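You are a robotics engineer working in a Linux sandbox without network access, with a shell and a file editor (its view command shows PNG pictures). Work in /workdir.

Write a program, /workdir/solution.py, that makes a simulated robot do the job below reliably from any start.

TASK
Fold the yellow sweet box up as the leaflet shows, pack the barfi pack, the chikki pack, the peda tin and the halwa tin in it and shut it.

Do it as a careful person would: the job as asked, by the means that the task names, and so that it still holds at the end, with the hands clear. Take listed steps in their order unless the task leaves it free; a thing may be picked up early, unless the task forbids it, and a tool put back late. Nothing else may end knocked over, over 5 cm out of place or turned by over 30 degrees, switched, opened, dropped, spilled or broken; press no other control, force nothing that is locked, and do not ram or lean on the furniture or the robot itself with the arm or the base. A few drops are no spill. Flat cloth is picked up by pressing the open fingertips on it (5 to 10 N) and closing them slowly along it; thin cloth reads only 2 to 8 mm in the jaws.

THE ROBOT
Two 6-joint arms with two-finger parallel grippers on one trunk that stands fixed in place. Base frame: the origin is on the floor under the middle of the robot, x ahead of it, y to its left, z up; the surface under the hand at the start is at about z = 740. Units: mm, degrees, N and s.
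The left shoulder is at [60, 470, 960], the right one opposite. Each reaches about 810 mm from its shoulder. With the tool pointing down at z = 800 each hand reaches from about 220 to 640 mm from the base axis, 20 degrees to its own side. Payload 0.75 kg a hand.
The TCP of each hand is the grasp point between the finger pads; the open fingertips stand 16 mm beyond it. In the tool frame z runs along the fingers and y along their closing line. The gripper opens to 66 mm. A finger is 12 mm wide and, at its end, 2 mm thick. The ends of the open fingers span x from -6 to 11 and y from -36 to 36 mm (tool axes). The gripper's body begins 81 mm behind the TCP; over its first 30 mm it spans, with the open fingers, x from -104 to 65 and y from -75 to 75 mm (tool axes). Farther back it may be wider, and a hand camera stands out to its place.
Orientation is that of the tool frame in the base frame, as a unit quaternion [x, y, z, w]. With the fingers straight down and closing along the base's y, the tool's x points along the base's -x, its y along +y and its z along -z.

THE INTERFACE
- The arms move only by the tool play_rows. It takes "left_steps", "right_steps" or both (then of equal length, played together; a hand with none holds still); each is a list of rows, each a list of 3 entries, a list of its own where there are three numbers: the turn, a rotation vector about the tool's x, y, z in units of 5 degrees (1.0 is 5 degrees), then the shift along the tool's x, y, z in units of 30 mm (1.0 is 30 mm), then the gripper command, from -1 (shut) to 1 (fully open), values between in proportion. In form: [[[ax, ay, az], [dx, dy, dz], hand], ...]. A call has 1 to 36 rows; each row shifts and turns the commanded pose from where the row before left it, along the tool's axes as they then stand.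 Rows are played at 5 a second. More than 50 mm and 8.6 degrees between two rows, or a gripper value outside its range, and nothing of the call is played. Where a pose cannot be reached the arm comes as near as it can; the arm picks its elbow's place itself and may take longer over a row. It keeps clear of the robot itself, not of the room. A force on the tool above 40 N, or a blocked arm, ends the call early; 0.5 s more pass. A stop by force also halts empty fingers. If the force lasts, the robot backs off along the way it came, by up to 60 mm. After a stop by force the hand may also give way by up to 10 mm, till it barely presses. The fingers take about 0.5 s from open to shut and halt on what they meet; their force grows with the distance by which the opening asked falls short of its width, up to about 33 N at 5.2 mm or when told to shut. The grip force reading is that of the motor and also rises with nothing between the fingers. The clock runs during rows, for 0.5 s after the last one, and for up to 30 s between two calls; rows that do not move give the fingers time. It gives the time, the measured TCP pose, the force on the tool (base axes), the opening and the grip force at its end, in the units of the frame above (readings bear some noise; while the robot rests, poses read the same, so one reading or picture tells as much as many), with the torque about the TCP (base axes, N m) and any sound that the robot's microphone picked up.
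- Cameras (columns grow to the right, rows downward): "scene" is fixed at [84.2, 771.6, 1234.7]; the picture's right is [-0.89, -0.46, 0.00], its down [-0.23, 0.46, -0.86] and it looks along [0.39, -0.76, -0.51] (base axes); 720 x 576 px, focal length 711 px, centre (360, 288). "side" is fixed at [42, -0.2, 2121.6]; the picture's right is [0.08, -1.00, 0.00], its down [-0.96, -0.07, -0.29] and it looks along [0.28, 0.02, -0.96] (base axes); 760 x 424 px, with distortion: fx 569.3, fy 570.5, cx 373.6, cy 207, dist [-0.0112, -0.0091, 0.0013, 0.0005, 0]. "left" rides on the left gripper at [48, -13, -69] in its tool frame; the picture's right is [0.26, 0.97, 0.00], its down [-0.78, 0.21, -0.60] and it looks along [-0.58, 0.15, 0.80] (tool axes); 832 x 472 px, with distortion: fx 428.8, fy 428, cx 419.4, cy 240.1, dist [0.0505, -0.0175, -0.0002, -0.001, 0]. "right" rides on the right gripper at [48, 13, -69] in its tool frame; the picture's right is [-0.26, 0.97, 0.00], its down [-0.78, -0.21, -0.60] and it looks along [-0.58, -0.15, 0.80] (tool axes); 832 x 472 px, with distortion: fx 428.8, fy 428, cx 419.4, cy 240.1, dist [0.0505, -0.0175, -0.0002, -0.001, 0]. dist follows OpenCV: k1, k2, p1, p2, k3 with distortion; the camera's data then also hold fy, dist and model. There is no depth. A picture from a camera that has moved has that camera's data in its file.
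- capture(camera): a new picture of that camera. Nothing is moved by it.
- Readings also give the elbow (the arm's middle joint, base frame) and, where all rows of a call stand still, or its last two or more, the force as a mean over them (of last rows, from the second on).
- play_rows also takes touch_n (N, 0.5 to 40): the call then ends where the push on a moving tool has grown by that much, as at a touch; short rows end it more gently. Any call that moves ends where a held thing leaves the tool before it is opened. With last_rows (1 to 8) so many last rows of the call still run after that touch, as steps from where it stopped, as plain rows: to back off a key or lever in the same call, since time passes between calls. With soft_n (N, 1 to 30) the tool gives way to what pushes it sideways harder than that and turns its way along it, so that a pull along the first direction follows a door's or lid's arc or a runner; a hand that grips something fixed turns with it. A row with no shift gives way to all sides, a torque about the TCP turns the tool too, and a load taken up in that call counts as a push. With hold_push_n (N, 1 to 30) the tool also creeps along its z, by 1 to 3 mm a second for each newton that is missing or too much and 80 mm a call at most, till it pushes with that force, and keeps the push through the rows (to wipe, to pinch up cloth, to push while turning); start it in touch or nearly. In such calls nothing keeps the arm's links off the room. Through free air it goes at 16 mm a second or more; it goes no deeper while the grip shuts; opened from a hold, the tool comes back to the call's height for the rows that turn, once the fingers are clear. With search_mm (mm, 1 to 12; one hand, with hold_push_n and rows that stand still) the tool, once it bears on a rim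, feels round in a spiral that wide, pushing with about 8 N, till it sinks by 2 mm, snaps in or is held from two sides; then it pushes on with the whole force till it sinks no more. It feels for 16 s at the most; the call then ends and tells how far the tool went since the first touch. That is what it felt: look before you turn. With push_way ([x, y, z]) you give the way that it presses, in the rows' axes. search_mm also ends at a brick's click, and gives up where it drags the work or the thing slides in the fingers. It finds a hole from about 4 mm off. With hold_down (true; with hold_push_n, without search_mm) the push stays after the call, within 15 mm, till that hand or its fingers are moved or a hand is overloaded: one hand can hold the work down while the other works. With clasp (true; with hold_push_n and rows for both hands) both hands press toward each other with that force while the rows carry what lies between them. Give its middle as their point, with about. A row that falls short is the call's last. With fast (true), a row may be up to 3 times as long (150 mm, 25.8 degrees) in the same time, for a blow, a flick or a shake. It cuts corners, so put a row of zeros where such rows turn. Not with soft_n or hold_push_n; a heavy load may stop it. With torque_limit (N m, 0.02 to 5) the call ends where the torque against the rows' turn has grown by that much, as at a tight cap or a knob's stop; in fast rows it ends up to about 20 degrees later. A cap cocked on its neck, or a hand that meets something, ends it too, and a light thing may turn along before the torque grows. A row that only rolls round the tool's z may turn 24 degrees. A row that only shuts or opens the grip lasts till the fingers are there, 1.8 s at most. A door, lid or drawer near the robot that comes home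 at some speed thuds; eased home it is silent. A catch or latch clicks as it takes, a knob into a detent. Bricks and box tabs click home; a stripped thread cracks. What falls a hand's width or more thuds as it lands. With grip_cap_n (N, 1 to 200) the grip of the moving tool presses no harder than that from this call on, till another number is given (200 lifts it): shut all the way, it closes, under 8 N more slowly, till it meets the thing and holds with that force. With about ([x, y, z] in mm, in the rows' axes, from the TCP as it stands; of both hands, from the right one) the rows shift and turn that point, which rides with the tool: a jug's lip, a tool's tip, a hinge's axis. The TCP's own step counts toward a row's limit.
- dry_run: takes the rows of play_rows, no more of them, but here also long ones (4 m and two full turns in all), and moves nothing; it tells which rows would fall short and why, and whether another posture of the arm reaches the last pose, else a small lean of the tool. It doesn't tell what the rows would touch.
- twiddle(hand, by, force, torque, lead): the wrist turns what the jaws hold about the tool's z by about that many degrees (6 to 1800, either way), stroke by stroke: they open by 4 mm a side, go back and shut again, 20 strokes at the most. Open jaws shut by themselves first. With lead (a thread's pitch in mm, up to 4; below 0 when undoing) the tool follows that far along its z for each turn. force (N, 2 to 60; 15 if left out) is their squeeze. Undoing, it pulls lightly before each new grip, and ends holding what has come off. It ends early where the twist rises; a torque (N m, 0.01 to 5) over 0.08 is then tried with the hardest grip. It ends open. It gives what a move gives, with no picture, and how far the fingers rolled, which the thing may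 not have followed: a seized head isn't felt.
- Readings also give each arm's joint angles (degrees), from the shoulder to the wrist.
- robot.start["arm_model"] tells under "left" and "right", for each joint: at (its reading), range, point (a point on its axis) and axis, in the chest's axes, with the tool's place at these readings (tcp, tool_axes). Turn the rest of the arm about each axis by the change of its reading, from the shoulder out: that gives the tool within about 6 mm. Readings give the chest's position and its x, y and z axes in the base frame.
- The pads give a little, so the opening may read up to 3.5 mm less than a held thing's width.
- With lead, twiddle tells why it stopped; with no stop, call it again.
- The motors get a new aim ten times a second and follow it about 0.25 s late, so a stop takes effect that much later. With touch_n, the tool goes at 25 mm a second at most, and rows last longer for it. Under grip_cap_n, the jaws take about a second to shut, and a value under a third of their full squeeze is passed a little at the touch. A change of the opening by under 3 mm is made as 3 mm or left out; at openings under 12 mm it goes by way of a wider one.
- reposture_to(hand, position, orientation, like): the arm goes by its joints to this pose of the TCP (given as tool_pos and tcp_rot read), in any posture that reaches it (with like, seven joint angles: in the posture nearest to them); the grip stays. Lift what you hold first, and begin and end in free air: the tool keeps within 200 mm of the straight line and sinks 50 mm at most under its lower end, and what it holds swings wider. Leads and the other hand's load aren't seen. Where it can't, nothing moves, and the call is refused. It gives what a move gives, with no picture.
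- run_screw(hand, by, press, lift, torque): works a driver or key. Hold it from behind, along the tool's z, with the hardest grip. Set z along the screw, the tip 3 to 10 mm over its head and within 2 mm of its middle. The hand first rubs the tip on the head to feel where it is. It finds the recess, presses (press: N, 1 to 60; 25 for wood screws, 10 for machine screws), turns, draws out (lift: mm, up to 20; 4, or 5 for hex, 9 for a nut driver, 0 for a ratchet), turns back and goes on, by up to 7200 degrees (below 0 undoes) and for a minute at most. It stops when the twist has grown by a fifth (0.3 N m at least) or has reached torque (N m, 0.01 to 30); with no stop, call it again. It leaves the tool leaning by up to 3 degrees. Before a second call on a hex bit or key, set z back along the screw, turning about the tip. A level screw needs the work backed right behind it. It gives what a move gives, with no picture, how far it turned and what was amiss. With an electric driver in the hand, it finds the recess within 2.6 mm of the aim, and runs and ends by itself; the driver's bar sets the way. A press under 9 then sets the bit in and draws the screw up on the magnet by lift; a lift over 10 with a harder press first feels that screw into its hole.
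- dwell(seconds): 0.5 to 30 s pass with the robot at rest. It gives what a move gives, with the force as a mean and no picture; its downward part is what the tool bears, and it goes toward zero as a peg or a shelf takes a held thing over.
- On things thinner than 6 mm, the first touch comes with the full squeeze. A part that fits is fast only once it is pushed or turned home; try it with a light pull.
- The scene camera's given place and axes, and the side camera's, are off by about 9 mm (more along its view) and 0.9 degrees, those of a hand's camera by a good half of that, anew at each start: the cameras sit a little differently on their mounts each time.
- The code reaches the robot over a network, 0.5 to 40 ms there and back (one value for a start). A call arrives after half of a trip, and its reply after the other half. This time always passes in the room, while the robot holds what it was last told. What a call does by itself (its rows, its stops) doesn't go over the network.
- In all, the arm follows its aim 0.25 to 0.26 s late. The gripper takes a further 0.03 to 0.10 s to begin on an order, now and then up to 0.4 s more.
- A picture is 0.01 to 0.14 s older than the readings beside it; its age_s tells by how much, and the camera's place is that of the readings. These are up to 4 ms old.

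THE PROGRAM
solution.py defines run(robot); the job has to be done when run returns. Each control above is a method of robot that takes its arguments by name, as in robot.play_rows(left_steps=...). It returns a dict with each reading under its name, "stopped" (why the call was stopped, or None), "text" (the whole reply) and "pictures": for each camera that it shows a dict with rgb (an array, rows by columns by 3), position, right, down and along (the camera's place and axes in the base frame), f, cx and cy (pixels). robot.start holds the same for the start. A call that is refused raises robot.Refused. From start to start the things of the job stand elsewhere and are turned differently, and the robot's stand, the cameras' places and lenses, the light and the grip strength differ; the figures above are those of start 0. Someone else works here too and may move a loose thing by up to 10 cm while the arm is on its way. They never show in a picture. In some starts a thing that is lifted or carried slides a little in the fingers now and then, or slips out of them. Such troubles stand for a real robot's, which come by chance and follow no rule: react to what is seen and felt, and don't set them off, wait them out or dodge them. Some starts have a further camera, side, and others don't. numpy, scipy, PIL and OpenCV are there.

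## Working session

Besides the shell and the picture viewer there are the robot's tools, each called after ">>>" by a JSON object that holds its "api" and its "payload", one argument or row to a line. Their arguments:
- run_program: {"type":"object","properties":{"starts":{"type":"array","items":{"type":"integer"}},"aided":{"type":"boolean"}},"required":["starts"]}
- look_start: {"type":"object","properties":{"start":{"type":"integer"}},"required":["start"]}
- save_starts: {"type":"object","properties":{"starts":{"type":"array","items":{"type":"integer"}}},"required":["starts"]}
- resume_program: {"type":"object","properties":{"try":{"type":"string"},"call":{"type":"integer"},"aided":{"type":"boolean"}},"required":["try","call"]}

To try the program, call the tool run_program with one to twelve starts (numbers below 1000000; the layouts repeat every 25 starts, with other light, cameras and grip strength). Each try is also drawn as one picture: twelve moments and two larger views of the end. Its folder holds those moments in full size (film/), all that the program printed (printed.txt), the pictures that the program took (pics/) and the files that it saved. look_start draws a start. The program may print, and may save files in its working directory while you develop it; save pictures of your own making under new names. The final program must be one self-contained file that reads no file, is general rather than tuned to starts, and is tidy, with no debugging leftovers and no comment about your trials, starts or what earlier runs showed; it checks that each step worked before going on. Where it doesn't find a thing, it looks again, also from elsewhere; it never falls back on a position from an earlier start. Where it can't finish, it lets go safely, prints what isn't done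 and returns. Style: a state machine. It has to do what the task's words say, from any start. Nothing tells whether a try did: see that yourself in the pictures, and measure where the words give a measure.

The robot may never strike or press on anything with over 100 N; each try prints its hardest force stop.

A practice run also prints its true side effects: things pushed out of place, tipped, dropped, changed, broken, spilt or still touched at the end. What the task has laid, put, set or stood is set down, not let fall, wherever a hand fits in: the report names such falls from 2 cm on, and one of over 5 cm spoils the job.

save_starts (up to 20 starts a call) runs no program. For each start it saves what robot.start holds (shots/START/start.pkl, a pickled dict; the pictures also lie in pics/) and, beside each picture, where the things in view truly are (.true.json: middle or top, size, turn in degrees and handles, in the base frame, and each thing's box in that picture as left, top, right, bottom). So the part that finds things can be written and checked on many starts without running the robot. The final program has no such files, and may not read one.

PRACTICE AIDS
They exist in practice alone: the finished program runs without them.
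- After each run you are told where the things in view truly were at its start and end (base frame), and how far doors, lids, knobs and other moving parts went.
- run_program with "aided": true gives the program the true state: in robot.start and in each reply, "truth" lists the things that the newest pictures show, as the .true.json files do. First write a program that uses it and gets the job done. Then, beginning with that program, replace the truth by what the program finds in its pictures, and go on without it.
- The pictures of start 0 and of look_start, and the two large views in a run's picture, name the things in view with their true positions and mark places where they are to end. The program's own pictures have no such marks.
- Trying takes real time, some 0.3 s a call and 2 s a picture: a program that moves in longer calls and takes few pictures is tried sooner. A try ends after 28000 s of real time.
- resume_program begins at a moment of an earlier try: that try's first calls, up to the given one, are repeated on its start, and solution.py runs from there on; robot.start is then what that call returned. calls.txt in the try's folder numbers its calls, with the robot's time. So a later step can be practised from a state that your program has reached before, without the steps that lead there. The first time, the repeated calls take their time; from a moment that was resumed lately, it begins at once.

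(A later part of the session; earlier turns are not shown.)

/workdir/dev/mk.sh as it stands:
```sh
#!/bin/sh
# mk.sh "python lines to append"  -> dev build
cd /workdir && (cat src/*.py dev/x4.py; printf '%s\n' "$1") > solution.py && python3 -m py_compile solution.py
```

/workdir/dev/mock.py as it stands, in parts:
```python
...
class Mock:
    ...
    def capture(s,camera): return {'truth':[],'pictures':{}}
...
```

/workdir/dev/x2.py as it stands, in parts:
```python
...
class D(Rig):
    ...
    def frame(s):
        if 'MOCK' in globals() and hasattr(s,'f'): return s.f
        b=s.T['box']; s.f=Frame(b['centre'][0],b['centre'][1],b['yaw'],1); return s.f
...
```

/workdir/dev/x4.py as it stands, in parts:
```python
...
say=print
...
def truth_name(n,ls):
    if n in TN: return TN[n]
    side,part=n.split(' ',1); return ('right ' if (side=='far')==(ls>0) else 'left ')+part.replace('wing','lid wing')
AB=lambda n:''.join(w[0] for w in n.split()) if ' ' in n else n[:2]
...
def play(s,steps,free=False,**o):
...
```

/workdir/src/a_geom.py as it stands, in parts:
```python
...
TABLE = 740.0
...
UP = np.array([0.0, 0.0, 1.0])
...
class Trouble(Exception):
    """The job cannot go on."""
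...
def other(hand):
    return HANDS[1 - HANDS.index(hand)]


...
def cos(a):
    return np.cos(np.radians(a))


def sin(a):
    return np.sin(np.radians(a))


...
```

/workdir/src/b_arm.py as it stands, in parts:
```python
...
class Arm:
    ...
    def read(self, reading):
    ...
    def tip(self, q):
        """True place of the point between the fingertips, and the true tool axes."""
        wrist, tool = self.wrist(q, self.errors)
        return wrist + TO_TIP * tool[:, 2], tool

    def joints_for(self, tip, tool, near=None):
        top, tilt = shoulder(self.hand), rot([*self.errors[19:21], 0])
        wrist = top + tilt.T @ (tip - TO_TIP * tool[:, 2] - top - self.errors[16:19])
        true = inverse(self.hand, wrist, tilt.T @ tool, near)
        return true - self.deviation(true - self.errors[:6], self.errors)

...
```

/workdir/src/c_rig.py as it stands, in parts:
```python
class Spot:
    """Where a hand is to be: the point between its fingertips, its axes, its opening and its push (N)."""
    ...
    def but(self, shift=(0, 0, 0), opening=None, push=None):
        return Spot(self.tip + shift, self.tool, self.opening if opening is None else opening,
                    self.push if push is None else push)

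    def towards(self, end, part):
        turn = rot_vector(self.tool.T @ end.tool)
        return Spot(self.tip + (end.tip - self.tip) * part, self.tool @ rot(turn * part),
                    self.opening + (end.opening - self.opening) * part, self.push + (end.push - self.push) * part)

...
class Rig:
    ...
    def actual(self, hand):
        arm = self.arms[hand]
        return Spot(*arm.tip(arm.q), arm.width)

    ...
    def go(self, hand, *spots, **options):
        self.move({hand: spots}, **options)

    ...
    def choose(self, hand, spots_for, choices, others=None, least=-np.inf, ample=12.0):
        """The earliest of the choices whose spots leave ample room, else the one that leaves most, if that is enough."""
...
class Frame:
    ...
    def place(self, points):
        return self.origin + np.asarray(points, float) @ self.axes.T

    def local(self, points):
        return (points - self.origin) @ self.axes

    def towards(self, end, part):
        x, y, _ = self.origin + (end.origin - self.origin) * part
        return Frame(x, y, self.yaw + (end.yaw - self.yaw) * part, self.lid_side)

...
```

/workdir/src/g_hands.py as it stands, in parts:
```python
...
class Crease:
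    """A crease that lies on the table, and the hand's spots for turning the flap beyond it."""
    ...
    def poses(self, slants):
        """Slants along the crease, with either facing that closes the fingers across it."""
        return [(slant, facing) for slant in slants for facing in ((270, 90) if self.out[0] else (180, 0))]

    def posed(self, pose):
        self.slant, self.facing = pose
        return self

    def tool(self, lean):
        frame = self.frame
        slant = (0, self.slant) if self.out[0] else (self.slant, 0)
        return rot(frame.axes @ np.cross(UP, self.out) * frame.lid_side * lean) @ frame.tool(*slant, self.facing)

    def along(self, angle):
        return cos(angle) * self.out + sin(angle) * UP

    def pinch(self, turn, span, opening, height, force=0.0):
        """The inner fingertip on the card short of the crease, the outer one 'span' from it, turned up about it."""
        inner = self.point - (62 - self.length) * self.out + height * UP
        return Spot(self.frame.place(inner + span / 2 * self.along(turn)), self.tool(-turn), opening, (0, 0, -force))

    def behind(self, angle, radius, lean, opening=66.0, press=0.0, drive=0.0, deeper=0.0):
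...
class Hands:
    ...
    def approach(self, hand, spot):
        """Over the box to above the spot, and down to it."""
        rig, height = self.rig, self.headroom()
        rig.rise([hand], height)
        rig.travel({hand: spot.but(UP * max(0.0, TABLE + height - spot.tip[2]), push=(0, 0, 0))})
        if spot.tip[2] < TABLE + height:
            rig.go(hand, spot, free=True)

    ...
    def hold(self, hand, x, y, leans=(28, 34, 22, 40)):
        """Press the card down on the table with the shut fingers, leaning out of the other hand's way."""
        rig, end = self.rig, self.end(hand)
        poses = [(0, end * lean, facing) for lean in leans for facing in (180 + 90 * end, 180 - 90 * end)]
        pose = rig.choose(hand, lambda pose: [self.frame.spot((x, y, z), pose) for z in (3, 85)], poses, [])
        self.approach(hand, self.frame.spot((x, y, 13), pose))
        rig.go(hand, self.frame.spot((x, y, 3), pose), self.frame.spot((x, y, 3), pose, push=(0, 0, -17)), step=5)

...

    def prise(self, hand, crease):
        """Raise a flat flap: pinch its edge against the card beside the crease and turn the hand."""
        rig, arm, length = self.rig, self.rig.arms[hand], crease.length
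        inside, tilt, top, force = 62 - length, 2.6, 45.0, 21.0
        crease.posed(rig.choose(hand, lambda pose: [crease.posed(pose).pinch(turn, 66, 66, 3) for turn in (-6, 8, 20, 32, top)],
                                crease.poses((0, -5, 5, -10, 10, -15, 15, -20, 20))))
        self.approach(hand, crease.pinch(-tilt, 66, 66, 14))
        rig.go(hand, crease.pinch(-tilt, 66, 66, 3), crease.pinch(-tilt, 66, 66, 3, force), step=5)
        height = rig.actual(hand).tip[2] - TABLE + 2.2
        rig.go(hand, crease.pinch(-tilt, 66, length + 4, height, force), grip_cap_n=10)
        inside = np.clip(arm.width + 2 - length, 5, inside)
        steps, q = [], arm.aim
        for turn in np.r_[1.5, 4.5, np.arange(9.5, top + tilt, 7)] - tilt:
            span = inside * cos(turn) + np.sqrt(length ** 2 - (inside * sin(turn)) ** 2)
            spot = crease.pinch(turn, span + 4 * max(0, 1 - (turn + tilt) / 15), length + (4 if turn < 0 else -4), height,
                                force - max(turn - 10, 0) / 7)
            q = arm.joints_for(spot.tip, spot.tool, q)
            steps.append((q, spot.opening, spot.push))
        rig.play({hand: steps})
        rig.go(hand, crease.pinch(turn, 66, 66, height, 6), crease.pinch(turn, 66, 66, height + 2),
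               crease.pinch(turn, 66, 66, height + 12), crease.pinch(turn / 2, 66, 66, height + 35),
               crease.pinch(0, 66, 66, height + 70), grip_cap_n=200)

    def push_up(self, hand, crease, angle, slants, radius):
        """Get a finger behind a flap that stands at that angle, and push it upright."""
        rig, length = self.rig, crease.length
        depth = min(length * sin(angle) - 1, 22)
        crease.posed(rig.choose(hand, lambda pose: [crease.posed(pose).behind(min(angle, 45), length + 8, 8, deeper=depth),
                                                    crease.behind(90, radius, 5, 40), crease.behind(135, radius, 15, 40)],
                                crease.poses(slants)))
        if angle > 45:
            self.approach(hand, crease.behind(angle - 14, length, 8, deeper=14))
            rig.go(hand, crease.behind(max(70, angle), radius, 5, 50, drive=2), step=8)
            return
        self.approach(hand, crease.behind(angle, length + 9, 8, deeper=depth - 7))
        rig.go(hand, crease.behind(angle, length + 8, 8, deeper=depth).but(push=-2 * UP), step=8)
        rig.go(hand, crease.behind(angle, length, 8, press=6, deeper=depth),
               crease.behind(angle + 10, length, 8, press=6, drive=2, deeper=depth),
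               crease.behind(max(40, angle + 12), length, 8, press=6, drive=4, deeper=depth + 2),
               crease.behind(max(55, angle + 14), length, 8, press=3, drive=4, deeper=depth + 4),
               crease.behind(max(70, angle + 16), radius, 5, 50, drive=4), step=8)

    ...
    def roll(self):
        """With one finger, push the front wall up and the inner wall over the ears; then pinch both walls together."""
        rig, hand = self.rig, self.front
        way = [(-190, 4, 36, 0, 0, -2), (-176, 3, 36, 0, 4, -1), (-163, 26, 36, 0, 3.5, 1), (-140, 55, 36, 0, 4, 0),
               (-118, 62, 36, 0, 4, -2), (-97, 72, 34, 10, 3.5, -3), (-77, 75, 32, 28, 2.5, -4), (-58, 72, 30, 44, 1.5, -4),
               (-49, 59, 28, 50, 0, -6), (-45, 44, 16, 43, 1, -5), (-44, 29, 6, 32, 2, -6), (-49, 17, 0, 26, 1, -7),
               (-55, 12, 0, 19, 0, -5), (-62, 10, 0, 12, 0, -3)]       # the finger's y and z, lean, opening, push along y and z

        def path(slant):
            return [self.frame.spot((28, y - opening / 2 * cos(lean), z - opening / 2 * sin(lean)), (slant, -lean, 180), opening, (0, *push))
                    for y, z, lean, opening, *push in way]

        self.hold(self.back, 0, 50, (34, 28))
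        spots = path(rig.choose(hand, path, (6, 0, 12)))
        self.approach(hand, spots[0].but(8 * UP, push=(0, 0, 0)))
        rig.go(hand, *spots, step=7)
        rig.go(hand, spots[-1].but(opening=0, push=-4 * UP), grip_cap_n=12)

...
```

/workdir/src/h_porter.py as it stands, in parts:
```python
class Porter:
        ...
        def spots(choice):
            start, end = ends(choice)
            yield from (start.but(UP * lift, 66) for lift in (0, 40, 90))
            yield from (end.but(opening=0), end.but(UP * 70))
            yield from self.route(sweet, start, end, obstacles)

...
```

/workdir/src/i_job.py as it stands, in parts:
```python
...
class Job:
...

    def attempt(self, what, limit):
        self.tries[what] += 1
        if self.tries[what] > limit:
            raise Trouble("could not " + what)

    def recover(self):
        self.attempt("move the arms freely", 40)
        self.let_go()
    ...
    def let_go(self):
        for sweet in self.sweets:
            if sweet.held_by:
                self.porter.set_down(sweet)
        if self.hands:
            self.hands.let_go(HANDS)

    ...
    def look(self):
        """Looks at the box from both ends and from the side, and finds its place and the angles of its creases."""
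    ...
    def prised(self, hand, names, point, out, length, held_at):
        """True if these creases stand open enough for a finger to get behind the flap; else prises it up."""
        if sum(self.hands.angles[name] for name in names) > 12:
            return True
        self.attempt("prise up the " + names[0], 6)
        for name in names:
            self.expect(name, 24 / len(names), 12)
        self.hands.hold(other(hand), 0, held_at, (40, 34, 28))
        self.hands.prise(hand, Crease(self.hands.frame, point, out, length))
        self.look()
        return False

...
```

>>> {"api": "resume_program", "payload": {
  "try": "066_start1",
  "call": 111,
  "aided": true
}}

```text
start 1: the program ran to its end; ended at 2503 s after 1565 calls; force stops 40, the hardest at 49 N; side effects: none; picture: runs/067_start1/film.png
truly, at the start (base frame, mm): yellow sweet box middle [462.0, -43.0, 741.0], turned -178.0 degrees; barfi pack middle [406.0, -399.0, 751.0], turned 127.0 degrees; yellow sweet box inside top [462.0, -45.0, 743.0], turned -178.0 degrees; chikki pack middle [589.0, -343.0, 750.0], turned -156.0 degrees; peda tin middle [383.0, 247.0, 751.0], turned 31.0 degrees; halwa tin middle [471.0, 318.0, 751.0], turned -122.0 degrees; yellow sweet box right front ear middle [352.0, 51.0, 741.0], turned to -0.0 degrees (shut 90.0, open 0.0); yellow sweet box wall top middle [458.0, 83.0, 741.0], turned to -0.0 degrees (shut 90.0, open 0.0); yellow sweet box front wall middle [459.0, 54.0, 741.0], turned to -0.0 degrees (shut 90.0, open 0.0); yellow sweet box inner wall middle [458.0, 111.0, 741.0], turned to -0.0 degrees (shut 90.0, open 0.0); yellow sweet box right side middle [355.0, -46.0, 741.0], turned to -0.0 degrees (shut 90.0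, open 0.0); yellow sweet box right back ear middle [357.0, -143.0, 741.0], turned to 0.0 degrees (shut 90.0, open 0.0); yellow sweet box right lid wing middle [371.0, -238.0, 741.0], turned to 0.0 degrees (shut 90.0, open 0.0); yellow sweet box back wall middle [464.0, -141.0, 741.0], turned to -0.0 degrees (shut 90.0, open 0.0); yellow sweet box left front ear middle [566.0, 57.0, 741.0], turned to -0.0 degrees (shut 90.0, open 0.0); yellow sweet box lid middle [467.0, -233.0, 741.0], turned to 0.0 degrees (shut 90.0, open 0.0)
truly, at the end (base frame, mm): yellow sweet box middle [436.0, -31.0, 741.0], turned 176.0 degrees; barfi pack middle [406.0, -399.0, 751.0], turned 127.0 degrees; yellow sweet box inside top [436.0, -33.0, 743.0], turned 176.0 degrees; chikki pack middle [589.0, -343.0, 750.0], turned -156.0 degrees; peda tin middle [373.0, 284.0, 751.0], turned 33.0 degrees; halwa tin middle [471.0, 318.0, 751.0], turned -122.0 degrees; yellow sweet box lid flap middle [417.0, -307.0, 741.0], turned to 0.0 degrees (shut 90.0, open 0.0); yellow sweet box lid middle [423.0, -220.0, 742.0], turned to -0.0 degrees (shut 90.0, open 0.0); yellow sweet box right lid wing middle [327.0, -216.0, 742.0], turned to 0.1 degrees (shut 90.0, open 0.0); yellow sweet box left lid wing middle [519.0, -230.0, 742.0], turned to 0.0 degrees (shut 90.0, open 0.0); yellow sweet box back wall middle [429.0, -128.0, 742.0], turned to 0.0 degrees (shut 90.0, open 0.0); yellow sweet box inner wall middle [447.0, 123.0, 742.0], turned to -0.1 degrees (shut 90.0, open 0.0); yellow sweet box right back ear middle [323.0, -120.0, 742.0], turned to 0.4 degrees (shut 90.0, open 0.0); yellow sweet box wall top middle [445.0, 94.0, 742.0], turned to -0.1 degrees (shut 90.0, open 0.0); yellow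 sweet box left back ear middle [536.0, -135.0, 742.0], turned to 0.4 degrees (shut 90.0, open 0.0); yellow sweet box right front ear middle [336.0, 73.0, 742.0], turned to 0.3 degrees (shut 90.0, open 0.0)
truly, parts that move: yellow sweet box right front ear turns from 90 (shut) to 0 (open) degrees: -0 at the start, -0 to 0.7 on the way, 0.3 at the end; yellow sweet box wall top turns from 90 (shut) to 0 (open) degrees: -0 at the start, -0.1 to 0.1 on the way, -0.1 at the end; yellow sweet box front wall turns from 90 (shut) to 0 (open) degrees: -0 at the start, -0 to 0.5 on the way, 0.1 at the end; yellow sweet box inner wall turns from 90 (shut) to 0 (open) degrees: -0 at the start, -0.1 to -0 on the way, -0.1 at the end; yellow sweet box right side turns from 90 (shut) to 0 (open) degrees: -0 at the start, -0.1 to 14.2 on the way, 0.1 at the end; yellow sweet box right back ear turns from 90 (shut) to 0 (open) degrees: 0 at the start, 0 to 0.5 on the way, 0.4 at the end; yellow sweet box right lid wing turns from 90 (shut) to 0 (open) degrees: 0 at the start, 0 to 0.2 on the way, 0.1 at the end; yellow sweet box back wall turns from 90 (shut) to 0 (open) degrees: -0 at the start, -0.2 to 0.3 on the way, 0 at the end
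ft hand): the force on the tool passed its limit at 44 N (the readin
near side -20 270
t2.6 c10 f21: h5.5 lean -2.5 -2.7 w57.5 g1 -> lean 8.9 w52.6 g8 flap 11.0
t4.5 c10 f21: h8.0 lean -4.3 -3.7 w54.9 g0 -> lean 9.3 w48.2 g0 flap 0.1
t6.5 c10 f21: h9.8 lean -6.2 -6.0 w55.8 g0 -> lean 8.7 w47.1 g0 flap 0.2
t1.0 c10 f21: h4.9 lean -2.0 -2.4 w58.9 g3 -> lean 8.6 w56.6 g10 flap 12.6
t2.6 c16 f21: h6.0 lean -2.5 -2.8 w55.1 g1 -> lean 9.1 w50.6 g13 flap 11.9
1471 exp >> stopped in row 1 (left hand): the force on the tool passed its limit at 43 N (the readin
near side -20 270
t2.6 c10 f21: h5.4 lean -2.3 -2.7 w58.6 g3 -> lean 9.3 w53.2 g9 flap 12.7
t4.5 c10 f21: h7.4 lean -4.1 -3.6 w56.0 g0 -> lean 9.2 w48.4 g0 flap 0.2
t6.5 c10 f21: h10.3 lean -6.2 -5.3 w55.4 g0 -> lean 9.7 w49.1 g7 flap 11.3
t1.0 c10 f21: h4.4 lean -1.7 -2.2 w58.2 g8 -> lean 8.6 w57.3 g9 flap 12.8
t2.6 c16 f21: h6.0 lean -2.5 -2.7 w55.0 g2 -> lean 9.7 w52.1 g16 flap 12.5
1519 exp >> stopped in row 2 (left hand): the force on the tool passed its limit at 49 N (the readin
near side -20 270
t2.6 c10 f21: h5.9 lean -2.5 -2.6 w55.6 g3 -> lean 9.7 w53.8 g10 flap 13.4
1542 exp >> stopped in row 2 (left hand): the force on the tool passed its limit at 42 N (the readin
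near side -20 270
t2.6 c10 f21: h5.8 lean -2.4 -2.7 w57.3 g2 -> lean 9.4 w54.0 g10 flap 13.0
t4.5 c10 f21: h7.8 lean -4.1 -3.7 w56.2 g0 -> lean 9.4 w50.1 g9 flap 10.7
t6.5 c10 f21: h10.1 lean -6.2 -5.6 w54.6 g0 -> lean 9.2 w47.1 g0 flap 1.5
t1.0 c10 f21: h4.0 lean -1.9 -2.2 w59.1 g8 -> lean 8.9 w57.1 g10 flap 14.2
t2.6 c16 f21: h5.3 lean -2.4 -2.6 w55.4 g1 -> lean 9.3 w51.9 g15 flap 12.5
1590 exp >> stopped in row 2 (left hand): the force on the tool passed its limit at 45 N (the readin
near side -20 270
t2.6 c10 f21: h5.5 lean -2.5 -2.7 w56.4 g2 -> lean 9.6 w53.6 g9 flap 13.2
t4.5 c10 f21: h8.2 lean -4.1 -3.8 w55.6 g0 -> lean 9.5 w46.0 g0 flap 0.1
1620 exp >> stopped in row 2 (left hand): the force on the tool passed its limit at 42 N (the readin
near side -20 270
t2.6 c10 f21: h5.3 lean -2.4 -2.7 w56.3 g1 -> lean 9.2 w54.3 g9 flap 12.5
1642 exp >> stopped in row 7 (left hand): the force on the tool passed its limit at 43 N (the readin
near side -20 270
t2.6 c10 f21: h5.2 lean -2.4 -2.8 w55.2 g2 -> lean 9.7 w53.0 g8 flap 13.1
t4.5 c10 f21: h7.4 lean -4.0 -3.7 w54.9 g0 -> lean 9.9 w47.8 g0 flap 0.2
1671 exp >> stopped in row 7 (left hand): the force on the tool passed its limit at 43 N (the readin
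! TROUBLE could not move the arms freely
```

```bash
cd /workdir; cat > dev/e25.py <<'E'
RESUME='/workdir/runs/066_start1/st111.pkl'
def tr(job,name):
    R=job.rig.robot; R.fresh=set(); n=truth_name(name,job.hands.frame.lid_side)
    for cam in ('scene',job.hands.front,job.hands.back):
        R.capture(camera=cam)
        if n in R.fresh: return R.T[n]['now']
def prepare(job):
    def exp():
        H=job.hands; rig=job.rig
        for name,hand,point,out,length,held in (('near side',H.front,(-81.6,-45),(-1,0),51,58),('far side',H.front,(81.6,-45),(1,0),51,58),('inner',H.front,(0,-125.5),(0,-1),51.5,100),
                ('near wing',H.back,(-77.1,204),(-1,0),42.5,100),('far wing',H.back,(77.1,204),(1,0),42.5,100),('flap',H.back,(0,255.6),(0,1),42.2,40)):
          try:
            arm=rig.arms[hand]; job.look(); H.hold(other(hand),0,held,(40,34,28))
            crease=Crease(H.frame,point,out,length)
            crease.posed(rig.choose(hand, lambda pose: [crease.posed(pose).pinch(turn, 66, 66, 3) for turn in (-6, 8, 20, 32, 45)],crease.poses((0, -5, 5, -10, 10, -15, 15, -20, 20))))
            say(name,crease.slant,crease.facing)
            H.approach(hand,crease.pinch(-3,66,66,14))
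            def lean():
                y=H.frame.local(rig.actual(hand).tool[:,1]+H.frame.origin); y=y*np.sign(y@crease.out); return np.degrees(np.arcsin(y[2]))
            for tilt,force,push in ((2.2,17,0),(2.2,17,4),(1.2,17,0),(1.2,17,4),(0.2,17,0),(0.2,17,4),(-0.8,17,2)):
                P=lambda t,span,op,h,f,p=push:crease.pinch(t,span,op,h).but(push=H.frame.axes@(-p*crease.out-f*UP))
                rig.go(hand,crease.pinch(-tilt,66,66,14),free=True)
                rig.go(hand, crease.pinch(-tilt, 66, 66, 3), crease.pinch(-tilt, 66, 66, 3, force), step=5)
                height = rig.actual(hand).tip[2] - TABLE + 66/2*sin(tilt)+.7; l0=lean()
                rig.go(hand, P(-tilt, 66, length + 4, height, force), grip_cap_n=10)
                w1,g1,l1=arm.width,arm.squeeze,lean()
                rig.go(hand,*[P(t,w1+2,length+(4 if t<0 else -4),height,force) for t in (-1,2,6,10)])
                say('t%.1f p%d: %.1f %.1f w%.0f g%.0f > w%.0f g%.0f'%(tilt,push,l0,l1,w1,g1,arm.width,arm.squeeze),tr(job,name))
                rig.go(hand,crease.pinch(10,66,66,height,6),crease.pinch(10,66,66,14),grip_cap_n=200)
          except Stopped as e: job.let_go()
    job.state=exp
E
dev/mk.sh "$(cat dev/e25.py)"
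```

```text
(no output)
```

>>> {"api": "resume_program", "payload": {
  "try": "066_start1",
  "call": 111,
  "aided": true
}}

```text
start 1: the program ran to its end; ended at 732 s after 316 calls; force stops 1, the hardest at 40 N; side effects: sweet box is still touched; picture: runs/068_start1/film.png
truly, at the start (base frame, mm): yellow sweet box middle [462.0, -43.0, 741.0], turned -178.0 degrees; barfi pack middle [406.0, -399.0, 751.0], turned 127.0 degrees; yellow sweet box inside top [462.0, -45.0, 743.0], turned -178.0 degrees; chikki pack middle [589.0, -343.0, 750.0], turned -156.0 degrees; peda tin middle [383.0, 247.0, 751.0], turned 31.0 degrees; halwa tin middle [471.0, 318.0, 751.0], turned -122.0 degrees; yellow sweet box right front ear middle [352.0, 51.0, 741.0], turned to -0.0 degrees (shut 90.0, open 0.0); yellow sweet box wall top middle [458.0, 83.0, 741.0], turned to -0.0 degrees (shut 90.0, open 0.0); yellow sweet box front wall middle [459.0, 54.0, 741.0], turned to -0.0 degrees (shut 90.0, open 0.0); yellow sweet box inner wall middle [458.0, 111.0, 741.0], turned to -0.0 degrees (shut 90.0, open 0.0); yellow sweet box right side middle [355.0, -46.0, 741.0], turned to -0.0 degrees (shut 90.0, open 0.0); yellow sweet box right back ear middle [357.0, -143.0, 741.0], turned to 0.0 degrees (shut 90.0, open 0.0); yellow sweet box right lid wing middle [371.0, -238.0, 741.0], turned to 0.0 degrees (shut 90.0, open 0.0); yellow sweet box back wall middle [464.0, -141.0, 741.0], turned to -0.0 degrees (shut 90.0, open 0.0); yellow sweet box left front ear middle [566.0, 57.0, 741.0], turned to -0.0 degrees (shut 90.0, open 0.0); yellow sweet box lid middle [467.0, -233.0, 741.0], turned to 0.0 degrees (shut 90.0, open 0.0)
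truly, at the end (base frame, mm): yellow sweet box middle [412.0, 14.0, 741.0], turned -175.0 degrees; barfi pack middle [406.0, -399.0, 751.0], turned 127.0 degrees; yellow sweet box inside top [412.0, 12.0, 743.0], turned -175.0 degrees; chikki pack middle [589.0, -343.0, 750.0], turned -156.0 degrees; peda tin middle [373.0, 284.0, 751.0], turned 33.0 degrees; halwa tin middle [471.0, 318.0, 751.0], turned -122.0 degrees; yellow sweet box lid flap middle [434.0, -262.0, 744.0], turned to 6.0 degrees (shut 90.0, open 0.0); yellow sweet box back wall middle [420.0, -83.0, 741.0], turned to 0.1 degrees (shut 90.0, open 0.0); yellow sweet box lid middle [427.0, -175.0, 742.0], turned to -0.1 degrees (shut 90.0, open 0.0); yellow sweet box right side middle [305.0, 5.0, 742.0], turned to 0.9 degrees (shut 90.0, open 0.0); yellow sweet box left side middle [518.0, 23.0, 742.0], turned to 0.7 degrees (shut 90.0, open 0.0); yellow sweet box right lid wing middle [332.0, -186.0, 743.0], turned to 4.6 degrees (shut 90.0, open 0.0); yellow sweet box right back ear middle [313.0, -91.0, 742.0], turned to 0.2 degrees (shut 90.0, open 0.0); yellow sweet box left lid wing middle [523.0, -170.0, 744.0], turned to 6.3 degrees (shut 90.0, open 0.0); yellow sweet box front wall middle [404.0, 111.0, 742.0], turned to 0.1 degrees (shut 90.0, open 0.0); yellow sweet box left back ear middle [526.0, -74.0, 742.0], turned to 0.6 degrees (shut 90.0, open 0.0)
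truly, parts that move: yellow sweet box right front ear turns from 90 (shut) to 0 (open) degrees: -0 at the start, -0 to -0 on the way, -0 at the end; yellow sweet box wall top turns from 90 (shut) to 0 (open) degrees: -0 at the start, -0 to 7.6 on the way, 1 at the end; yellow sweet box front wall turns from 90 (shut) to 0 (open) degrees: -0 at the start, -0.2 to 0.1 on the way, 0.1 at the end; yellow sweet box inner wall turns from 90 (shut) to 0 (open) degrees: -0 at the start, -0 to 7.4 on the way, 0.3 at the end; yellow sweet box right side turns from 90 (shut) to 0 (open) degrees: -0 at the start, -0 to 13.5 on the way, 0.9 at the end; yellow sweet box right back ear turns from 90 (shut) to 0 (open) degrees: 0 at the start, 0 to 0.3 on the way, 0.2 at the end; yellow sweet box right lid wing turns from 90 (shut) to 0 (open) degrees: 0 at the start, 0 to 18.2 on the way, 4.6 at the end; yellow sweet box back wall turns from 90 (shut) to 0 (open) degrees: -0 at the start, -0 to 0.2 on the way, 0.1 at the end
near side -10 90
t2.2 p0: -2.3 -2.2 w60 g10 > w56 g8 13.0
t2.2 p4: -2.3 -2.5 w62 g8 > w56 g10 11.9
t1.2 p0: -1.7 -2.0 w60 g9 > w59 g10 13.5
t1.2 p4: -1.7 -2.0 w60 g8 > w59 g9 13.0
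t0.2 p0: -0.9 -1.1 w60 g9 > w49 g0 0.1
t0.2 p4: -0.9 -1.1 w61 g9 > w60 g8 12.3
t-0.8 p2: 0.5 0.2 w59 g9 > w46 g0 1.5
far side -20 270
t2.2 p0: -2.1 -1.7 w61 g9 > w60 g9 14.8
t2.2 p4: -2.1 -2.3 w61 g8 > w61 g8 14.2
t1.2 p0: -1.3 -1.7 w59 g9 > w58 g8 13.8
t1.2 p4: -1.6 -1.7 w59 g8 > w58 g9 13.0
t0.2 p0: -0.5 -0.8 w57 g2 > w48 g0 0.2
t0.2 p4: -0.4 -1.1 w58 g8 > w57 g9 11.9
t-0.8 p2: 0.4 0.1 w57 g5 > w49 g0 0.9
inner -15 180
t2.2 p0: -2.4 -2.2 w56 g2 > w54 g7 7.0
t2.2 p4: -2.1 -2.6 w58 g4 > w57 g10 7.4
t1.2 p0: -1.5 -1.7 w57 g2 > w56 g9 7.1
t1.2 p4: -1.2 -1.5 w57 g6 > w56 g8 7.1
t0.2 p0: -0.4 -0.8 w58 g2 > w57 g8 6.5
t0.2 p4: -0.3 -0.6 w57 g6 > w57 g8 6.8
t-0.8 p2: 0.2 0.3 w58 g6 > w57 g8 6.2
near wing 0 270
t2.2 p0: -2.3 -2.3 w58 g4 > w54 g9 16.6
t2.2 p4: -2.3 -2.4 w58 g7 > w55 g9 18.0
t1.2 p0: -1.3 -1.4 w57 g3 > w53 g9 17.7
t1.2 p4: -1.3 -1.3 w54 g5 > w51 g9 18.2
t0.2 p0: -0.3 -0.1 w54 g2 > w48 g8 17.1
t0.2 p4: -0.5 -0.4 w51 g0 > w48 g8 16.5
t-0.8 p2: 0.6 0.6 w56 g0 > w47 g9 16.2
319 exp >> stopped in row 2 (left hand): the force on the tool passed its limit at 40 N (the reading
far wing 5 270
t2.2 p0: -2.4 -2.4 w63 g6 > w61 g7 18.1
t2.2 p4: -1.9 -2.5 w59 g8 > w58 g10 19.8
t1.2 p0: -0.6 -1.3 w57 g9 > w56 g9 19.4
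t1.2 p4: -0.9 -1.7 w59 g9 > w58 g9 20.8
t0.2 p0: -0.0 -0.5 w58 g8 > w58 g8 20.2
t0.2 p4: -0.0 -0.6 w59 g8 > w58 g7 20.4
t-0.8 p2: 1.1 0.4 w57 g9 > w56 g9 18.8
flap 0 180
t2.2 p0: -2.3 -2.3 w62 g9 > w58 g9 17.6
t2.2 p4: -2.2 -2.4 w55 g7 > w54 g9 18.8
t1.2 p0: -1.2 -1.2 w59 g6 > w56 g7 19.0
t1.2 p4: -1.2 -1.7 w59 g6 > w57 g10 19.5
t0.2 p0: -0.6 -0.7 w62 g10 > w61 g8 19.7
t0.2 p4: -0.6 -0.6 w57 g4 > w54 g9 19.7
t-0.8 p2: 0.5 0.4 w57 g6 > w54 g9 18.4
DONE 427 t=732 {'clear the peda tin': 2}
```

```bash
cd /workdir; grep -A1 -E "^(18[7-9]|19[0-2]|31[0-3]) " runs/066_start1/log.txt | grep -v "^--" | cut -c1-150;  grep -A1 -E "^(27[5-9]) " runs/066_start4/log.txt | cut -c1-150; grep -E "^ *(189|311)\b" runs/066_start1/calls.txt | cut -c1-300; grep -E "^ *(277|276)\b" runs/066_start4/calls.txt | cut -c1-400
```

```text
187 play <genexpr>.prised.prise l F[ 3 -2 29] w66 g0 r F[ 1  4 22] w0 g26
      l e[ 0.7 -0.3  1.7]
188 play <genexpr>.prised.prise l F[ 0 -3 16] w62 g9 r F[ 0  0 26] w0 g26
      l e[-1.8 -0.4 -1.3]
189 play <genexpr>.prised.prise l F[0 1 3] w47 g0 r F[-2 -2  4] w0 g25
      l e[ 0.9 -6.7 -4.2]
190 play recover.let_go.let_go l F[ 6 -6 -6] w63 g0 r F[ 8  6 -4] w16 g0
      l e[2.1 1.5 8.8] r e[ 4.9 -1.   7.1]
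191 play recover.look.rise l F[ 0  0 -5] w63 g0 r F[ 0  1 -5] w16 g0
      l e[-0.   2.5  8.2] r e[3.9 0.7 5.3]
192 play recover.look.travel l F[ 7 -1 -3] w66 g0 r F[ 7  0 -3] w66 g0
      l e[ 1.  -0.8  6. ] r e[1.8 0.2 6.8]
310 play roll_front.roll.approach l F[-5  2  3] w0 g25 r F[-1 -2 28] w0 g25
      l e[-0.6  2.1 -0.4]
311 play roll_front.roll l F[ 4 -6  1] w30 g1 r F[-3 -2  5] w0 g26
      l e[-5.9  8.5  1.1]
312 play recover.let_go.let_go l F[ 1 -1 -4] w46 g0 r F[ 7  6 -5] w16 g0
      l e[3.1 2.2 9.2] r e[2.2 0.5 5.8]
313 play recover.look.rise l F[ 4 -4 -4] w46 g0 r F[ 0  0 -6] w16 g0
      l e[2.1 1.5 8.7] r e[2.  1.  5.1]
275 play roll.approach.travel l F[ 3 -2 24] w0 g20 r F[-5 -2  2] w0 g19
      r e[ 0.4 -1.2 -0.8]
276 play roll_front.roll.approach l F[ 2 -2 23] w0 g19 r F[-5 -2  3] w0 g20
      r e[ 0.6 -2.  -1.8]
277 play roll_front.roll l F[-3  4  3] w0 g19 r F[6 5 5] w30 g9
      r e[ 3.5 12.2 33.5]
278 play recover.let_go.let_go l F[ 7 -6 -4] w16 g0 r F[ 1  1 -4] w46 g0
      l e[ 2.9 -2.   7.8] r e[ 2.  -0.7  7.5]
279 play recover.look.rise l F[ 1 -1 -6] w16 g0 r F[ 2  1 -5] w46 g0
      l e[ 2.  -2.2  9.3]
189 459.8 s play_rows
311 787.8 s play_rows
276 710.0 s play_rows
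277 718.2 s play_rows
```

```bash
cd /workdir; python3 - <<'E'
def sub(f,a,b):
    s=open(f).read(); assert s.count(a)==1,(f,a,s.count(a)); open(f,'w').write(s.replace(a,b))
f='src/g_hands.py'
s=open(f).read()
i=s.index("    def prise(self, hand, crease):"); j=s.index("    def push_up(self")
s=s[:i]+'''    def prise(self, hand, crease, tilt):
        """Raise a flat flap: with one fingertip on the card, catch the flap's edge with the other and turn the hand."""
        rig, arm, length = self.rig, self.rig.arms[hand], crease.length
        inside, top, force = 62 - length, 45.0, 17.0
        crease.posed(rig.choose(hand, lambda pose: [crease.posed(pose).pinch(turn, 66, 66, 3) for turn in (-6, 8, 20, 32, top)],
                                crease.poses((0, -5, 5, -10, 10, -15, 15, -20, 20))))
        self.approach(hand, crease.pinch(-tilt, 66, 66, 14))
        rig.go(hand, crease.pinch(-tilt, 66, 66, 3), crease.pinch(-tilt, 66, 66, 3, force), step=5)
        height = rig.actual(hand).tip[2] - TABLE + 1.5
        rig.go(hand, crease.pinch(-tilt, 66, length + 4, height, force, 4), grip_cap_n=10)
        inside = np.clip(arm.width + 2 - length, 5, inside)
        steps, q = [], arm.aim
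        for turn in (-1, 2, 6, 10, 16, 22, 29, 36, 43):
            span = inside * cos(turn) + np.sqrt(length ** 2 - (inside * sin(turn)) ** 2)
            spot = crease.pinch(turn, span, length + (4 if turn < 0 else -4), height, force, np.interp(turn, (10, 36), (4, 0)))
            q = arm.joints_for(spot.tip, spot.tool, q)
            steps.append((q, spot.opening, spot.push))
        rig.play({hand: steps})
        rig.go(hand, crease.pinch(turn, 66, 66, height, 6), crease.pinch(turn, 66, 66, height + 2),
               crease.pinch(turn, 66, 66, height + 12), crease.pinch(turn / 2, 66, 66, height + 35),
               crease.pinch(0, 66, 66, height + 70), grip_cap_n=200)

'''+s[j:]
open(f,'w').write(s)
sub(f,"def pinch(self, turn, span, opening, height, force=0.0):","def pinch(self, turn, span, opening, height, force=0.0, inwards=0.0):")
sub(f,"        return Spot(self.frame.place(inner + span / 2 * self.along(turn)), self.tool(-turn), opening, (0, 0, -force))",
"""        return Spot(self.frame.place(inner + span / 2 * self.along(turn)), self.tool(-turn), opening,
                    self.frame.axes @ (-force * UP - inwards * self.out))""")
sub('src/i_job.py',"""        self.attempt("prise up the " + names[0], 6)""","""        tilts = (1.3, 1.3, 0.5, 2.1)
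        tilt = tilts[self.attempt("prise up the " + names[0], 9) % len(tilts)]""")
sub('src/i_job.py',"Crease(self.hands.frame, point, out, length))","Crease(self.hands.frame, point, out, length), tilt)")
sub('src/i_job.py',"""    def attempt(self, what, limit):
        self.tries[what] += 1
        if self.tries[what] > limit:
            raise Trouble("could not " + what)
""","""    def attempt(self, what, limit):
        \"\"\"Counts a try, and returns how many went before it.\"\"\"
        self.tries[what] += 1
        if self.tries[what] > limit:
            raise Trouble("could not " + what)
        return self.tries[what] - 1
""")
s=open('dev/x4.py').read()
s+='''def tr(job,*names,cams=('scene','left','right')):
    R=job.rig.robot; R.fresh=set(); N=[truth_name(n,job.hands.frame.lid_side) for n in names]
    for cam in cams:
        R.capture(camera=cam)
        if all(n in R.fresh for n in N): break
    return ' '.join('%s=%.0f%s'%(AB(a),R.T[n]['now'],'' if n in R.fresh else '?') for a,n in zip(names,N))
def once(job,f):
    def exp():
        try: f()
        except Stopped as e: say('STOP',str(e)[:80])
    job.state=exp
'''
open('dev/x4.py','w').write(s)
E
cat > dev/e26.py <<'E'
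RESUME='/workdir/runs/066_start4/st271.pkl'
def prepare(job):
    rig=job.rig; H=job.hands; go=rig.go
    def slow(hand,*spots,**k):
        if len(spots)<10: return go(hand,*spots,**k)
        go(hand,*spots[:6],**k)
        for a,b in zip(spots[5:],spots[6:]):
          for s in (a.towards(b,.5),b):
            go(hand,s,**k); A=rig.actual(hand); ar=rig.arms[hand]
            fi=max((H.frame.local(A.tip+g*A.opening/2*A.tool[:,1]) for g in(-1,1)),key=lambda p:p[1])
            rig.robot.capture(camera='left'); rig.robot.capture(camera='right')
            say(rig.robot.n,fi.round(),'w%.0f g%.0f'%(ar.width,ar.squeeze),ar.force.round(),tr(job,'front','top','inner'))
    rig.go=slow
    once(job,H.roll)
E
dev/mk.sh "$(cat dev/e26.py)"
```

```text
(no output)
```

>>> {"api": "resume_program", "payload": {
  "try": "066_start4",
  "call": 271,
  "aided": true
}}

```text
start 4: the program ran to its end; ended at 729 s after 47 calls; force stops 0; side effects: sweet box is still touched; sweet box front is still touched; sweet box inner is still touched; picture: runs/069_start4/film.png
truly, at the start (base frame, mm): yellow sweet box middle [381.0, -28.0, 741.0], turned 13.0 degrees; barfi pack middle [377.0, -422.0, 751.0], turned -134.0 degrees; yellow sweet box inside top [381.0, -26.0, 743.0], turned 13.0 degrees; chikki pack middle [495.0, -452.0, 750.0], turned -146.0 degrees; peda tin middle [536.0, 279.0, 751.0], turned -115.0 degrees; halwa tin middle [580.0, 379.0, 751.0], turned -88.0 degrees; yellow sweet box lid middle [338.0, 157.0, 741.0], turned to -0.0 degrees (shut 90.0, open 0.0); yellow sweet box back wall middle [359.0, 67.0, 741.0], turned to -0.0 degrees (shut 90.0, open 0.0); yellow sweet box left lid wing middle [243.0, 137.0, 741.0],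 turned to 0.0 degrees (shut 90.0, open 0.0); yellow sweet box left front ear middle [300.0, -147.0, 741.0], turned to -0.0 degrees (shut 90.0, open 0.0); yellow sweet box left back ear middle [255.0, 42.0, 741.0], turned to 0.0 degrees (shut 90.0, open 0.0); yellow sweet box lid flap middle [318.0, 242.0, 741.0], turned to 0.0 degrees (shut 90.0, open 0.0); yellow sweet box front wall middle [404.0, -122.0, 741.0], turned to -0.0 degrees (shut 90.0, open 0.0); yellow sweet box right lid wing middle [431.0, 182.0, 741.0], turned to 0.0 degrees (shut 90.0, open 0.0); yellow sweet box wall top middle [410.0, -150.0, 741.0], turned to -0.0 degrees (shut 90.0, open 0.0); yellow sweet box inner wall middle [417.0, -178.0, 741.0], turned to -0.0 degrees (shut 90.0, open 0.0)
truly, at the end (base frame, mm): yellow sweet box middle [396.0, -27.0, 741.0], turned 2.0 degrees; barfi pack middle [377.0, -422.0, 751.0], turned -134.0 degrees; yellow sweet box inside top [396.0, -25.0, 743.0], turned 2.0 degrees; chikki pack middle [495.0, -452.0, 750.0], turned -146.0 degrees; peda tin middle [536.0, 279.0, 751.0], turned -115.0 degrees; halwa tin middle [580.0, 379.0, 751.0], turned -88.0 degrees; yellow sweet box inner wall middle [398.0, -82.0, 777.0], turned to 124.6 degrees (shut 90.0, open 0.0); yellow sweet box front wall middle [398.0, -98.0, 767.0], turned to 90.3 degrees (shut 90.0, open 0.0); yellow sweet box right front ear middle [452.0, -93.0, 769.0], turned to 89.8 degrees (shut 90.0, open 0.0); yellow sweet box wall top middle [398.0, -96.0, 796.0], turned to 24.3 degrees (shut 90.0, open 0.0); yellow sweet box back wall middle [392.0, 71.0, 742.0], turned to 0.1 degrees (shut 90.0, open 0.0); yellow sweet box right back ear middle [448.0, 44.0, 769.0], turned to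 88.8 degrees (shut 90.0, open 0.0); yellow sweet box left back ear middle [339.0, 41.0, 769.0], turned to 87.2 degrees (shut 90.0, open 0.0); yellow sweet box left front ear middle [344.0, -97.0, 769.0], turned to 89.8 degrees (shut 90.0, open 0.0); yellow sweet box right side middle [479.0, -24.0, 767.0], turned to 86.4 degrees (shut 90.0, open 0.0); yellow sweet box left side middle [313.0, -29.0, 767.0], turned to 86.3 degrees (shut 90.0, open 0.0)
truly, parts that move: yellow sweet box lid turns from 90 (shut) to 0 (open) degrees: -0 at the start, -0.5 to 0.5 on the way, -0.1 at the end; yellow sweet box back wall turns from 90 (shut) to 0 (open) degrees: -0 at the start, -0.1 to 0.4 on the way, 0.1 at the end; yellow sweet box left lid wing turns from 90 (shut) to 0 (open) degrees: 0 at the start, 0 to 0.1 on the way, 0.1 at the end; yellow sweet box left front ear turns from 90 (shut) to 0 (open) degrees: -0 at the start, -28.4 to 166 on the way, 89.8 at the end; yellow sweet box left back ear turns from 90 (shut) to 0 (open) degrees: 0 at the start, -28.4 to 168.1 on the way, 87.2 at the end; yellow sweet box lid flap turns from 90 (shut) to 0 (open) degrees: 0 at the start, 0 to 0.1 on the way, 0.1 at the end; yellow sweet box front wall turns from 90 (shut) to 0 (open) degrees: -0 at the start, -0.2 to 91.2 on the way, 90.3 at the end; yellow sweet box right lid wing turns from 90 (shut) to 0 (open) degrees: 0 at the start, 0 to 0.1 on the way, 0.1 at the end
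280 [ 29. -88.  72.] w19 g0 [-6. -6.  5.] fr=52 to=14 in=61
284 [ 30. -79.  74.] w28 g0 [-6. -6.  5.] fr=60 to=14 in=61
288 [ 30. -68.  71.] w36 g0 [-6. -4.  5.] fr=67 to=14 in=68
292 [ 30. -60.  71.] w44 g1 [-5. -6.  5.] fr=73 to=13 in=68
296 [ 30. -56.  62.] w48 g0 [-5. -5.  6.] fr=74 to=14 in=85
300 [ 29. -50.  58.] w51 g2 [-4. -4.  9.] fr=80 to=13 in=90
304 [ 29. -43.  55.] w47 g2 [-4. -2.  8.] fr=87 to=13 in=91
308 [ 30. -40.  51.] w45 g2 [-6. -4. 12.] fr=91 to=13 in=94
312 [ 27. -41.  37.] w38 g1 [-5. -3.  5.] fr=90 to=13 in=120
316 [ 26. -41.  30.] w29 g17 [-6. -5.  9.] fr=90 to=18 in=122
318 slow >> stopped in row 2 (right hand): the held thing left the tool; the commanded pose is now t
STOP stopped in row 2 (right hand): the held thing left the tool; the commanded pose 
DONE 318 t=729 {'bring the box to its place of work': 2, 'prise up the far side': 2, 'prise up the i
```

```bash
cd /workdir; ls runs/069_start4/pics | grep png | tail -14 | tr '\n' ' '; cat dev/mont.py | head -14
```

```text
347_right.png 348_scene.png 350_left.png 351_right.png 352_scene.png 354_left.png 355_right.png 356_scene.png 358_left.png 359_right.png 360_scene.png 362_left.png 363_right.png 364_scene.png import cv2, numpy as np, sys
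def mont(ims,cols,out,scale=1.0,labels=None):
    ims=[cv2.resize(i,None,fx=scale,fy=scale,interpolation=cv2.INTER_AREA if scale<1 else cv2.INTER_CUBIC) for i in ims]
    H=max(i.shape[0] for i in ims); W=max(i.shape[1] for i in ims)
    rows=(len(ims)+cols-1)//cols
    M=np.zeros((rows*H,cols*W,3),np.uint8)
    for k,i in enumerate(ims):
        i=np.ascontiguousarray(i)
        if labels: cv2.putText(i,str(labels[k]),(4,18),0,0.6,(0,0,255),2)
        M[k//cols*H:k//cols*H+i.shape[0],k%cols*W:k%cols*W+i.shape[1]]=i
    cv2.imwrite(out,M)
if __name__=='__main__':
    fs=sys.argv[4:]
    mont([cv2.imread(f) for f in fs],int(sys.argv[2]),sys.argv[1],float(sys.argv[3]),[f.split('/')[-1][:-4] for f in fs])
```

```bash
cd /workdir/runs/069_start4/pics; python3 /workdir/dev/mont.py /workdir/v/m.png 2 0.7 354_left.png 355_right.png 362_left.png 363_right.png
```

```text
(no output)
```

View /workdir/v/m.png

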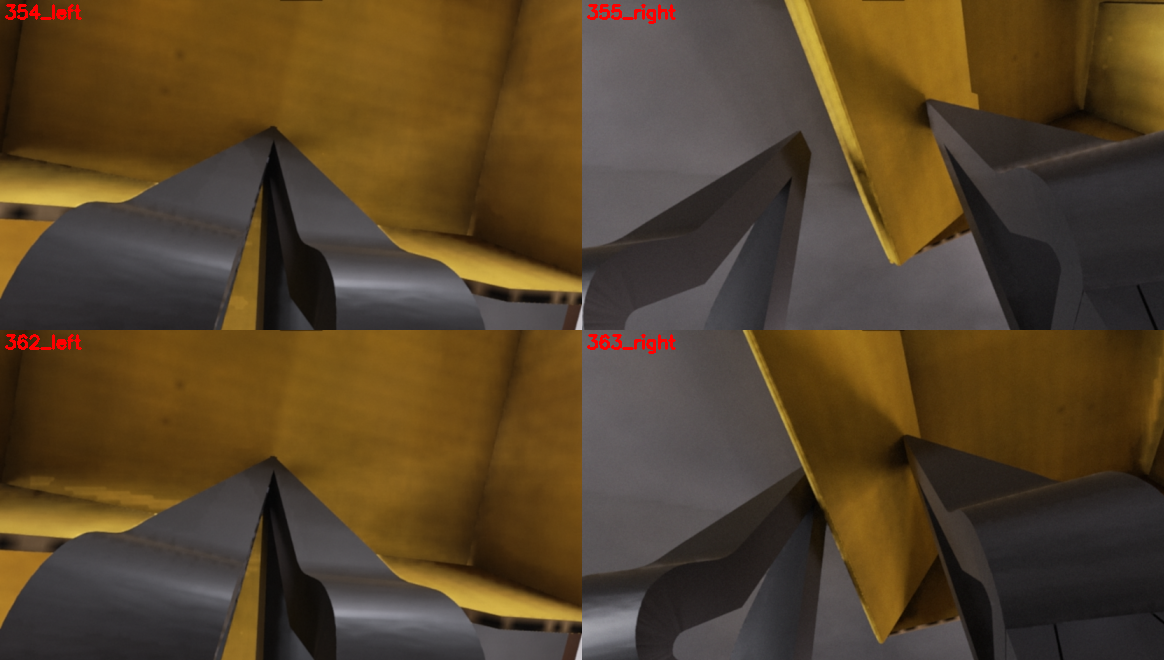

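```bash
cd /workdir; python3 - <<'E'
def sub(f,a,b):
    s=open(f).read(); assert s.count(a)==1,(f,a,s.count(a)); open(f,'w').write(s.replace(a,b))
sub('src/g_hands.py','''               (-49, 59, 28, 50, 0, -6), (-45, 44, 16, 43, 1, -5), (-44, 29, 6, 32, 2, -6), (-49, 17, 0, 26, 1, -7),
               (-55, 12, 0, 19, 0, -5), (-62, 10, 0, 12, 0, -3)]''','''               (-52, 59, 28, 50, 0, -6), (-50, 46, 16, 48, 0, -6), (-50, 37, 6, 44, 0, -12), (-50, 32, 2, 42, 0, -20),
               (-50, 20, 0, 40, 0, -14), (-50, 13, 0, 34, 0, -5), (-56, 12, 0, 20, 0, -4), (-62, 10, 0, 12, 0, -3)]''')
E
cat > dev/e26.py <<'E'
def prepare(job):
    rig=job.rig; H=job.hands; go=rig.go
    def slow(hand,*spots,**k):
        if len(spots)<10: return go(hand,*spots,**k)
        def rep():
            A=rig.actual(hand); ar=rig.arms[hand]
            fi=max((H.frame.local(A.tip+g*A.opening/2*A.tool[:,1]) for g in(-1,1)),key=lambda p:p[1])
            say(rig.robot.n,fi.round(),'w%.0f g%.0f'%(ar.width,ar.squeeze),ar.force.round(),tr(job,'front','top','inner',cams=(hand,'scene')))
        go(hand,*spots[:3],**k); rep()
        go(hand,*spots[3:5],**k); rep()
        go(hand,*spots[5:9],**k); rep()
        for s in spots[9:]:
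            go(hand,s,**k); rep()
    rig.go=slow
    once(job,H.roll)
E
dev/mk.sh "RESUME='/workdir/runs/066_start4/st271.pkl'
$(cat dev/e26.py)"
```

```text
(no output)
```

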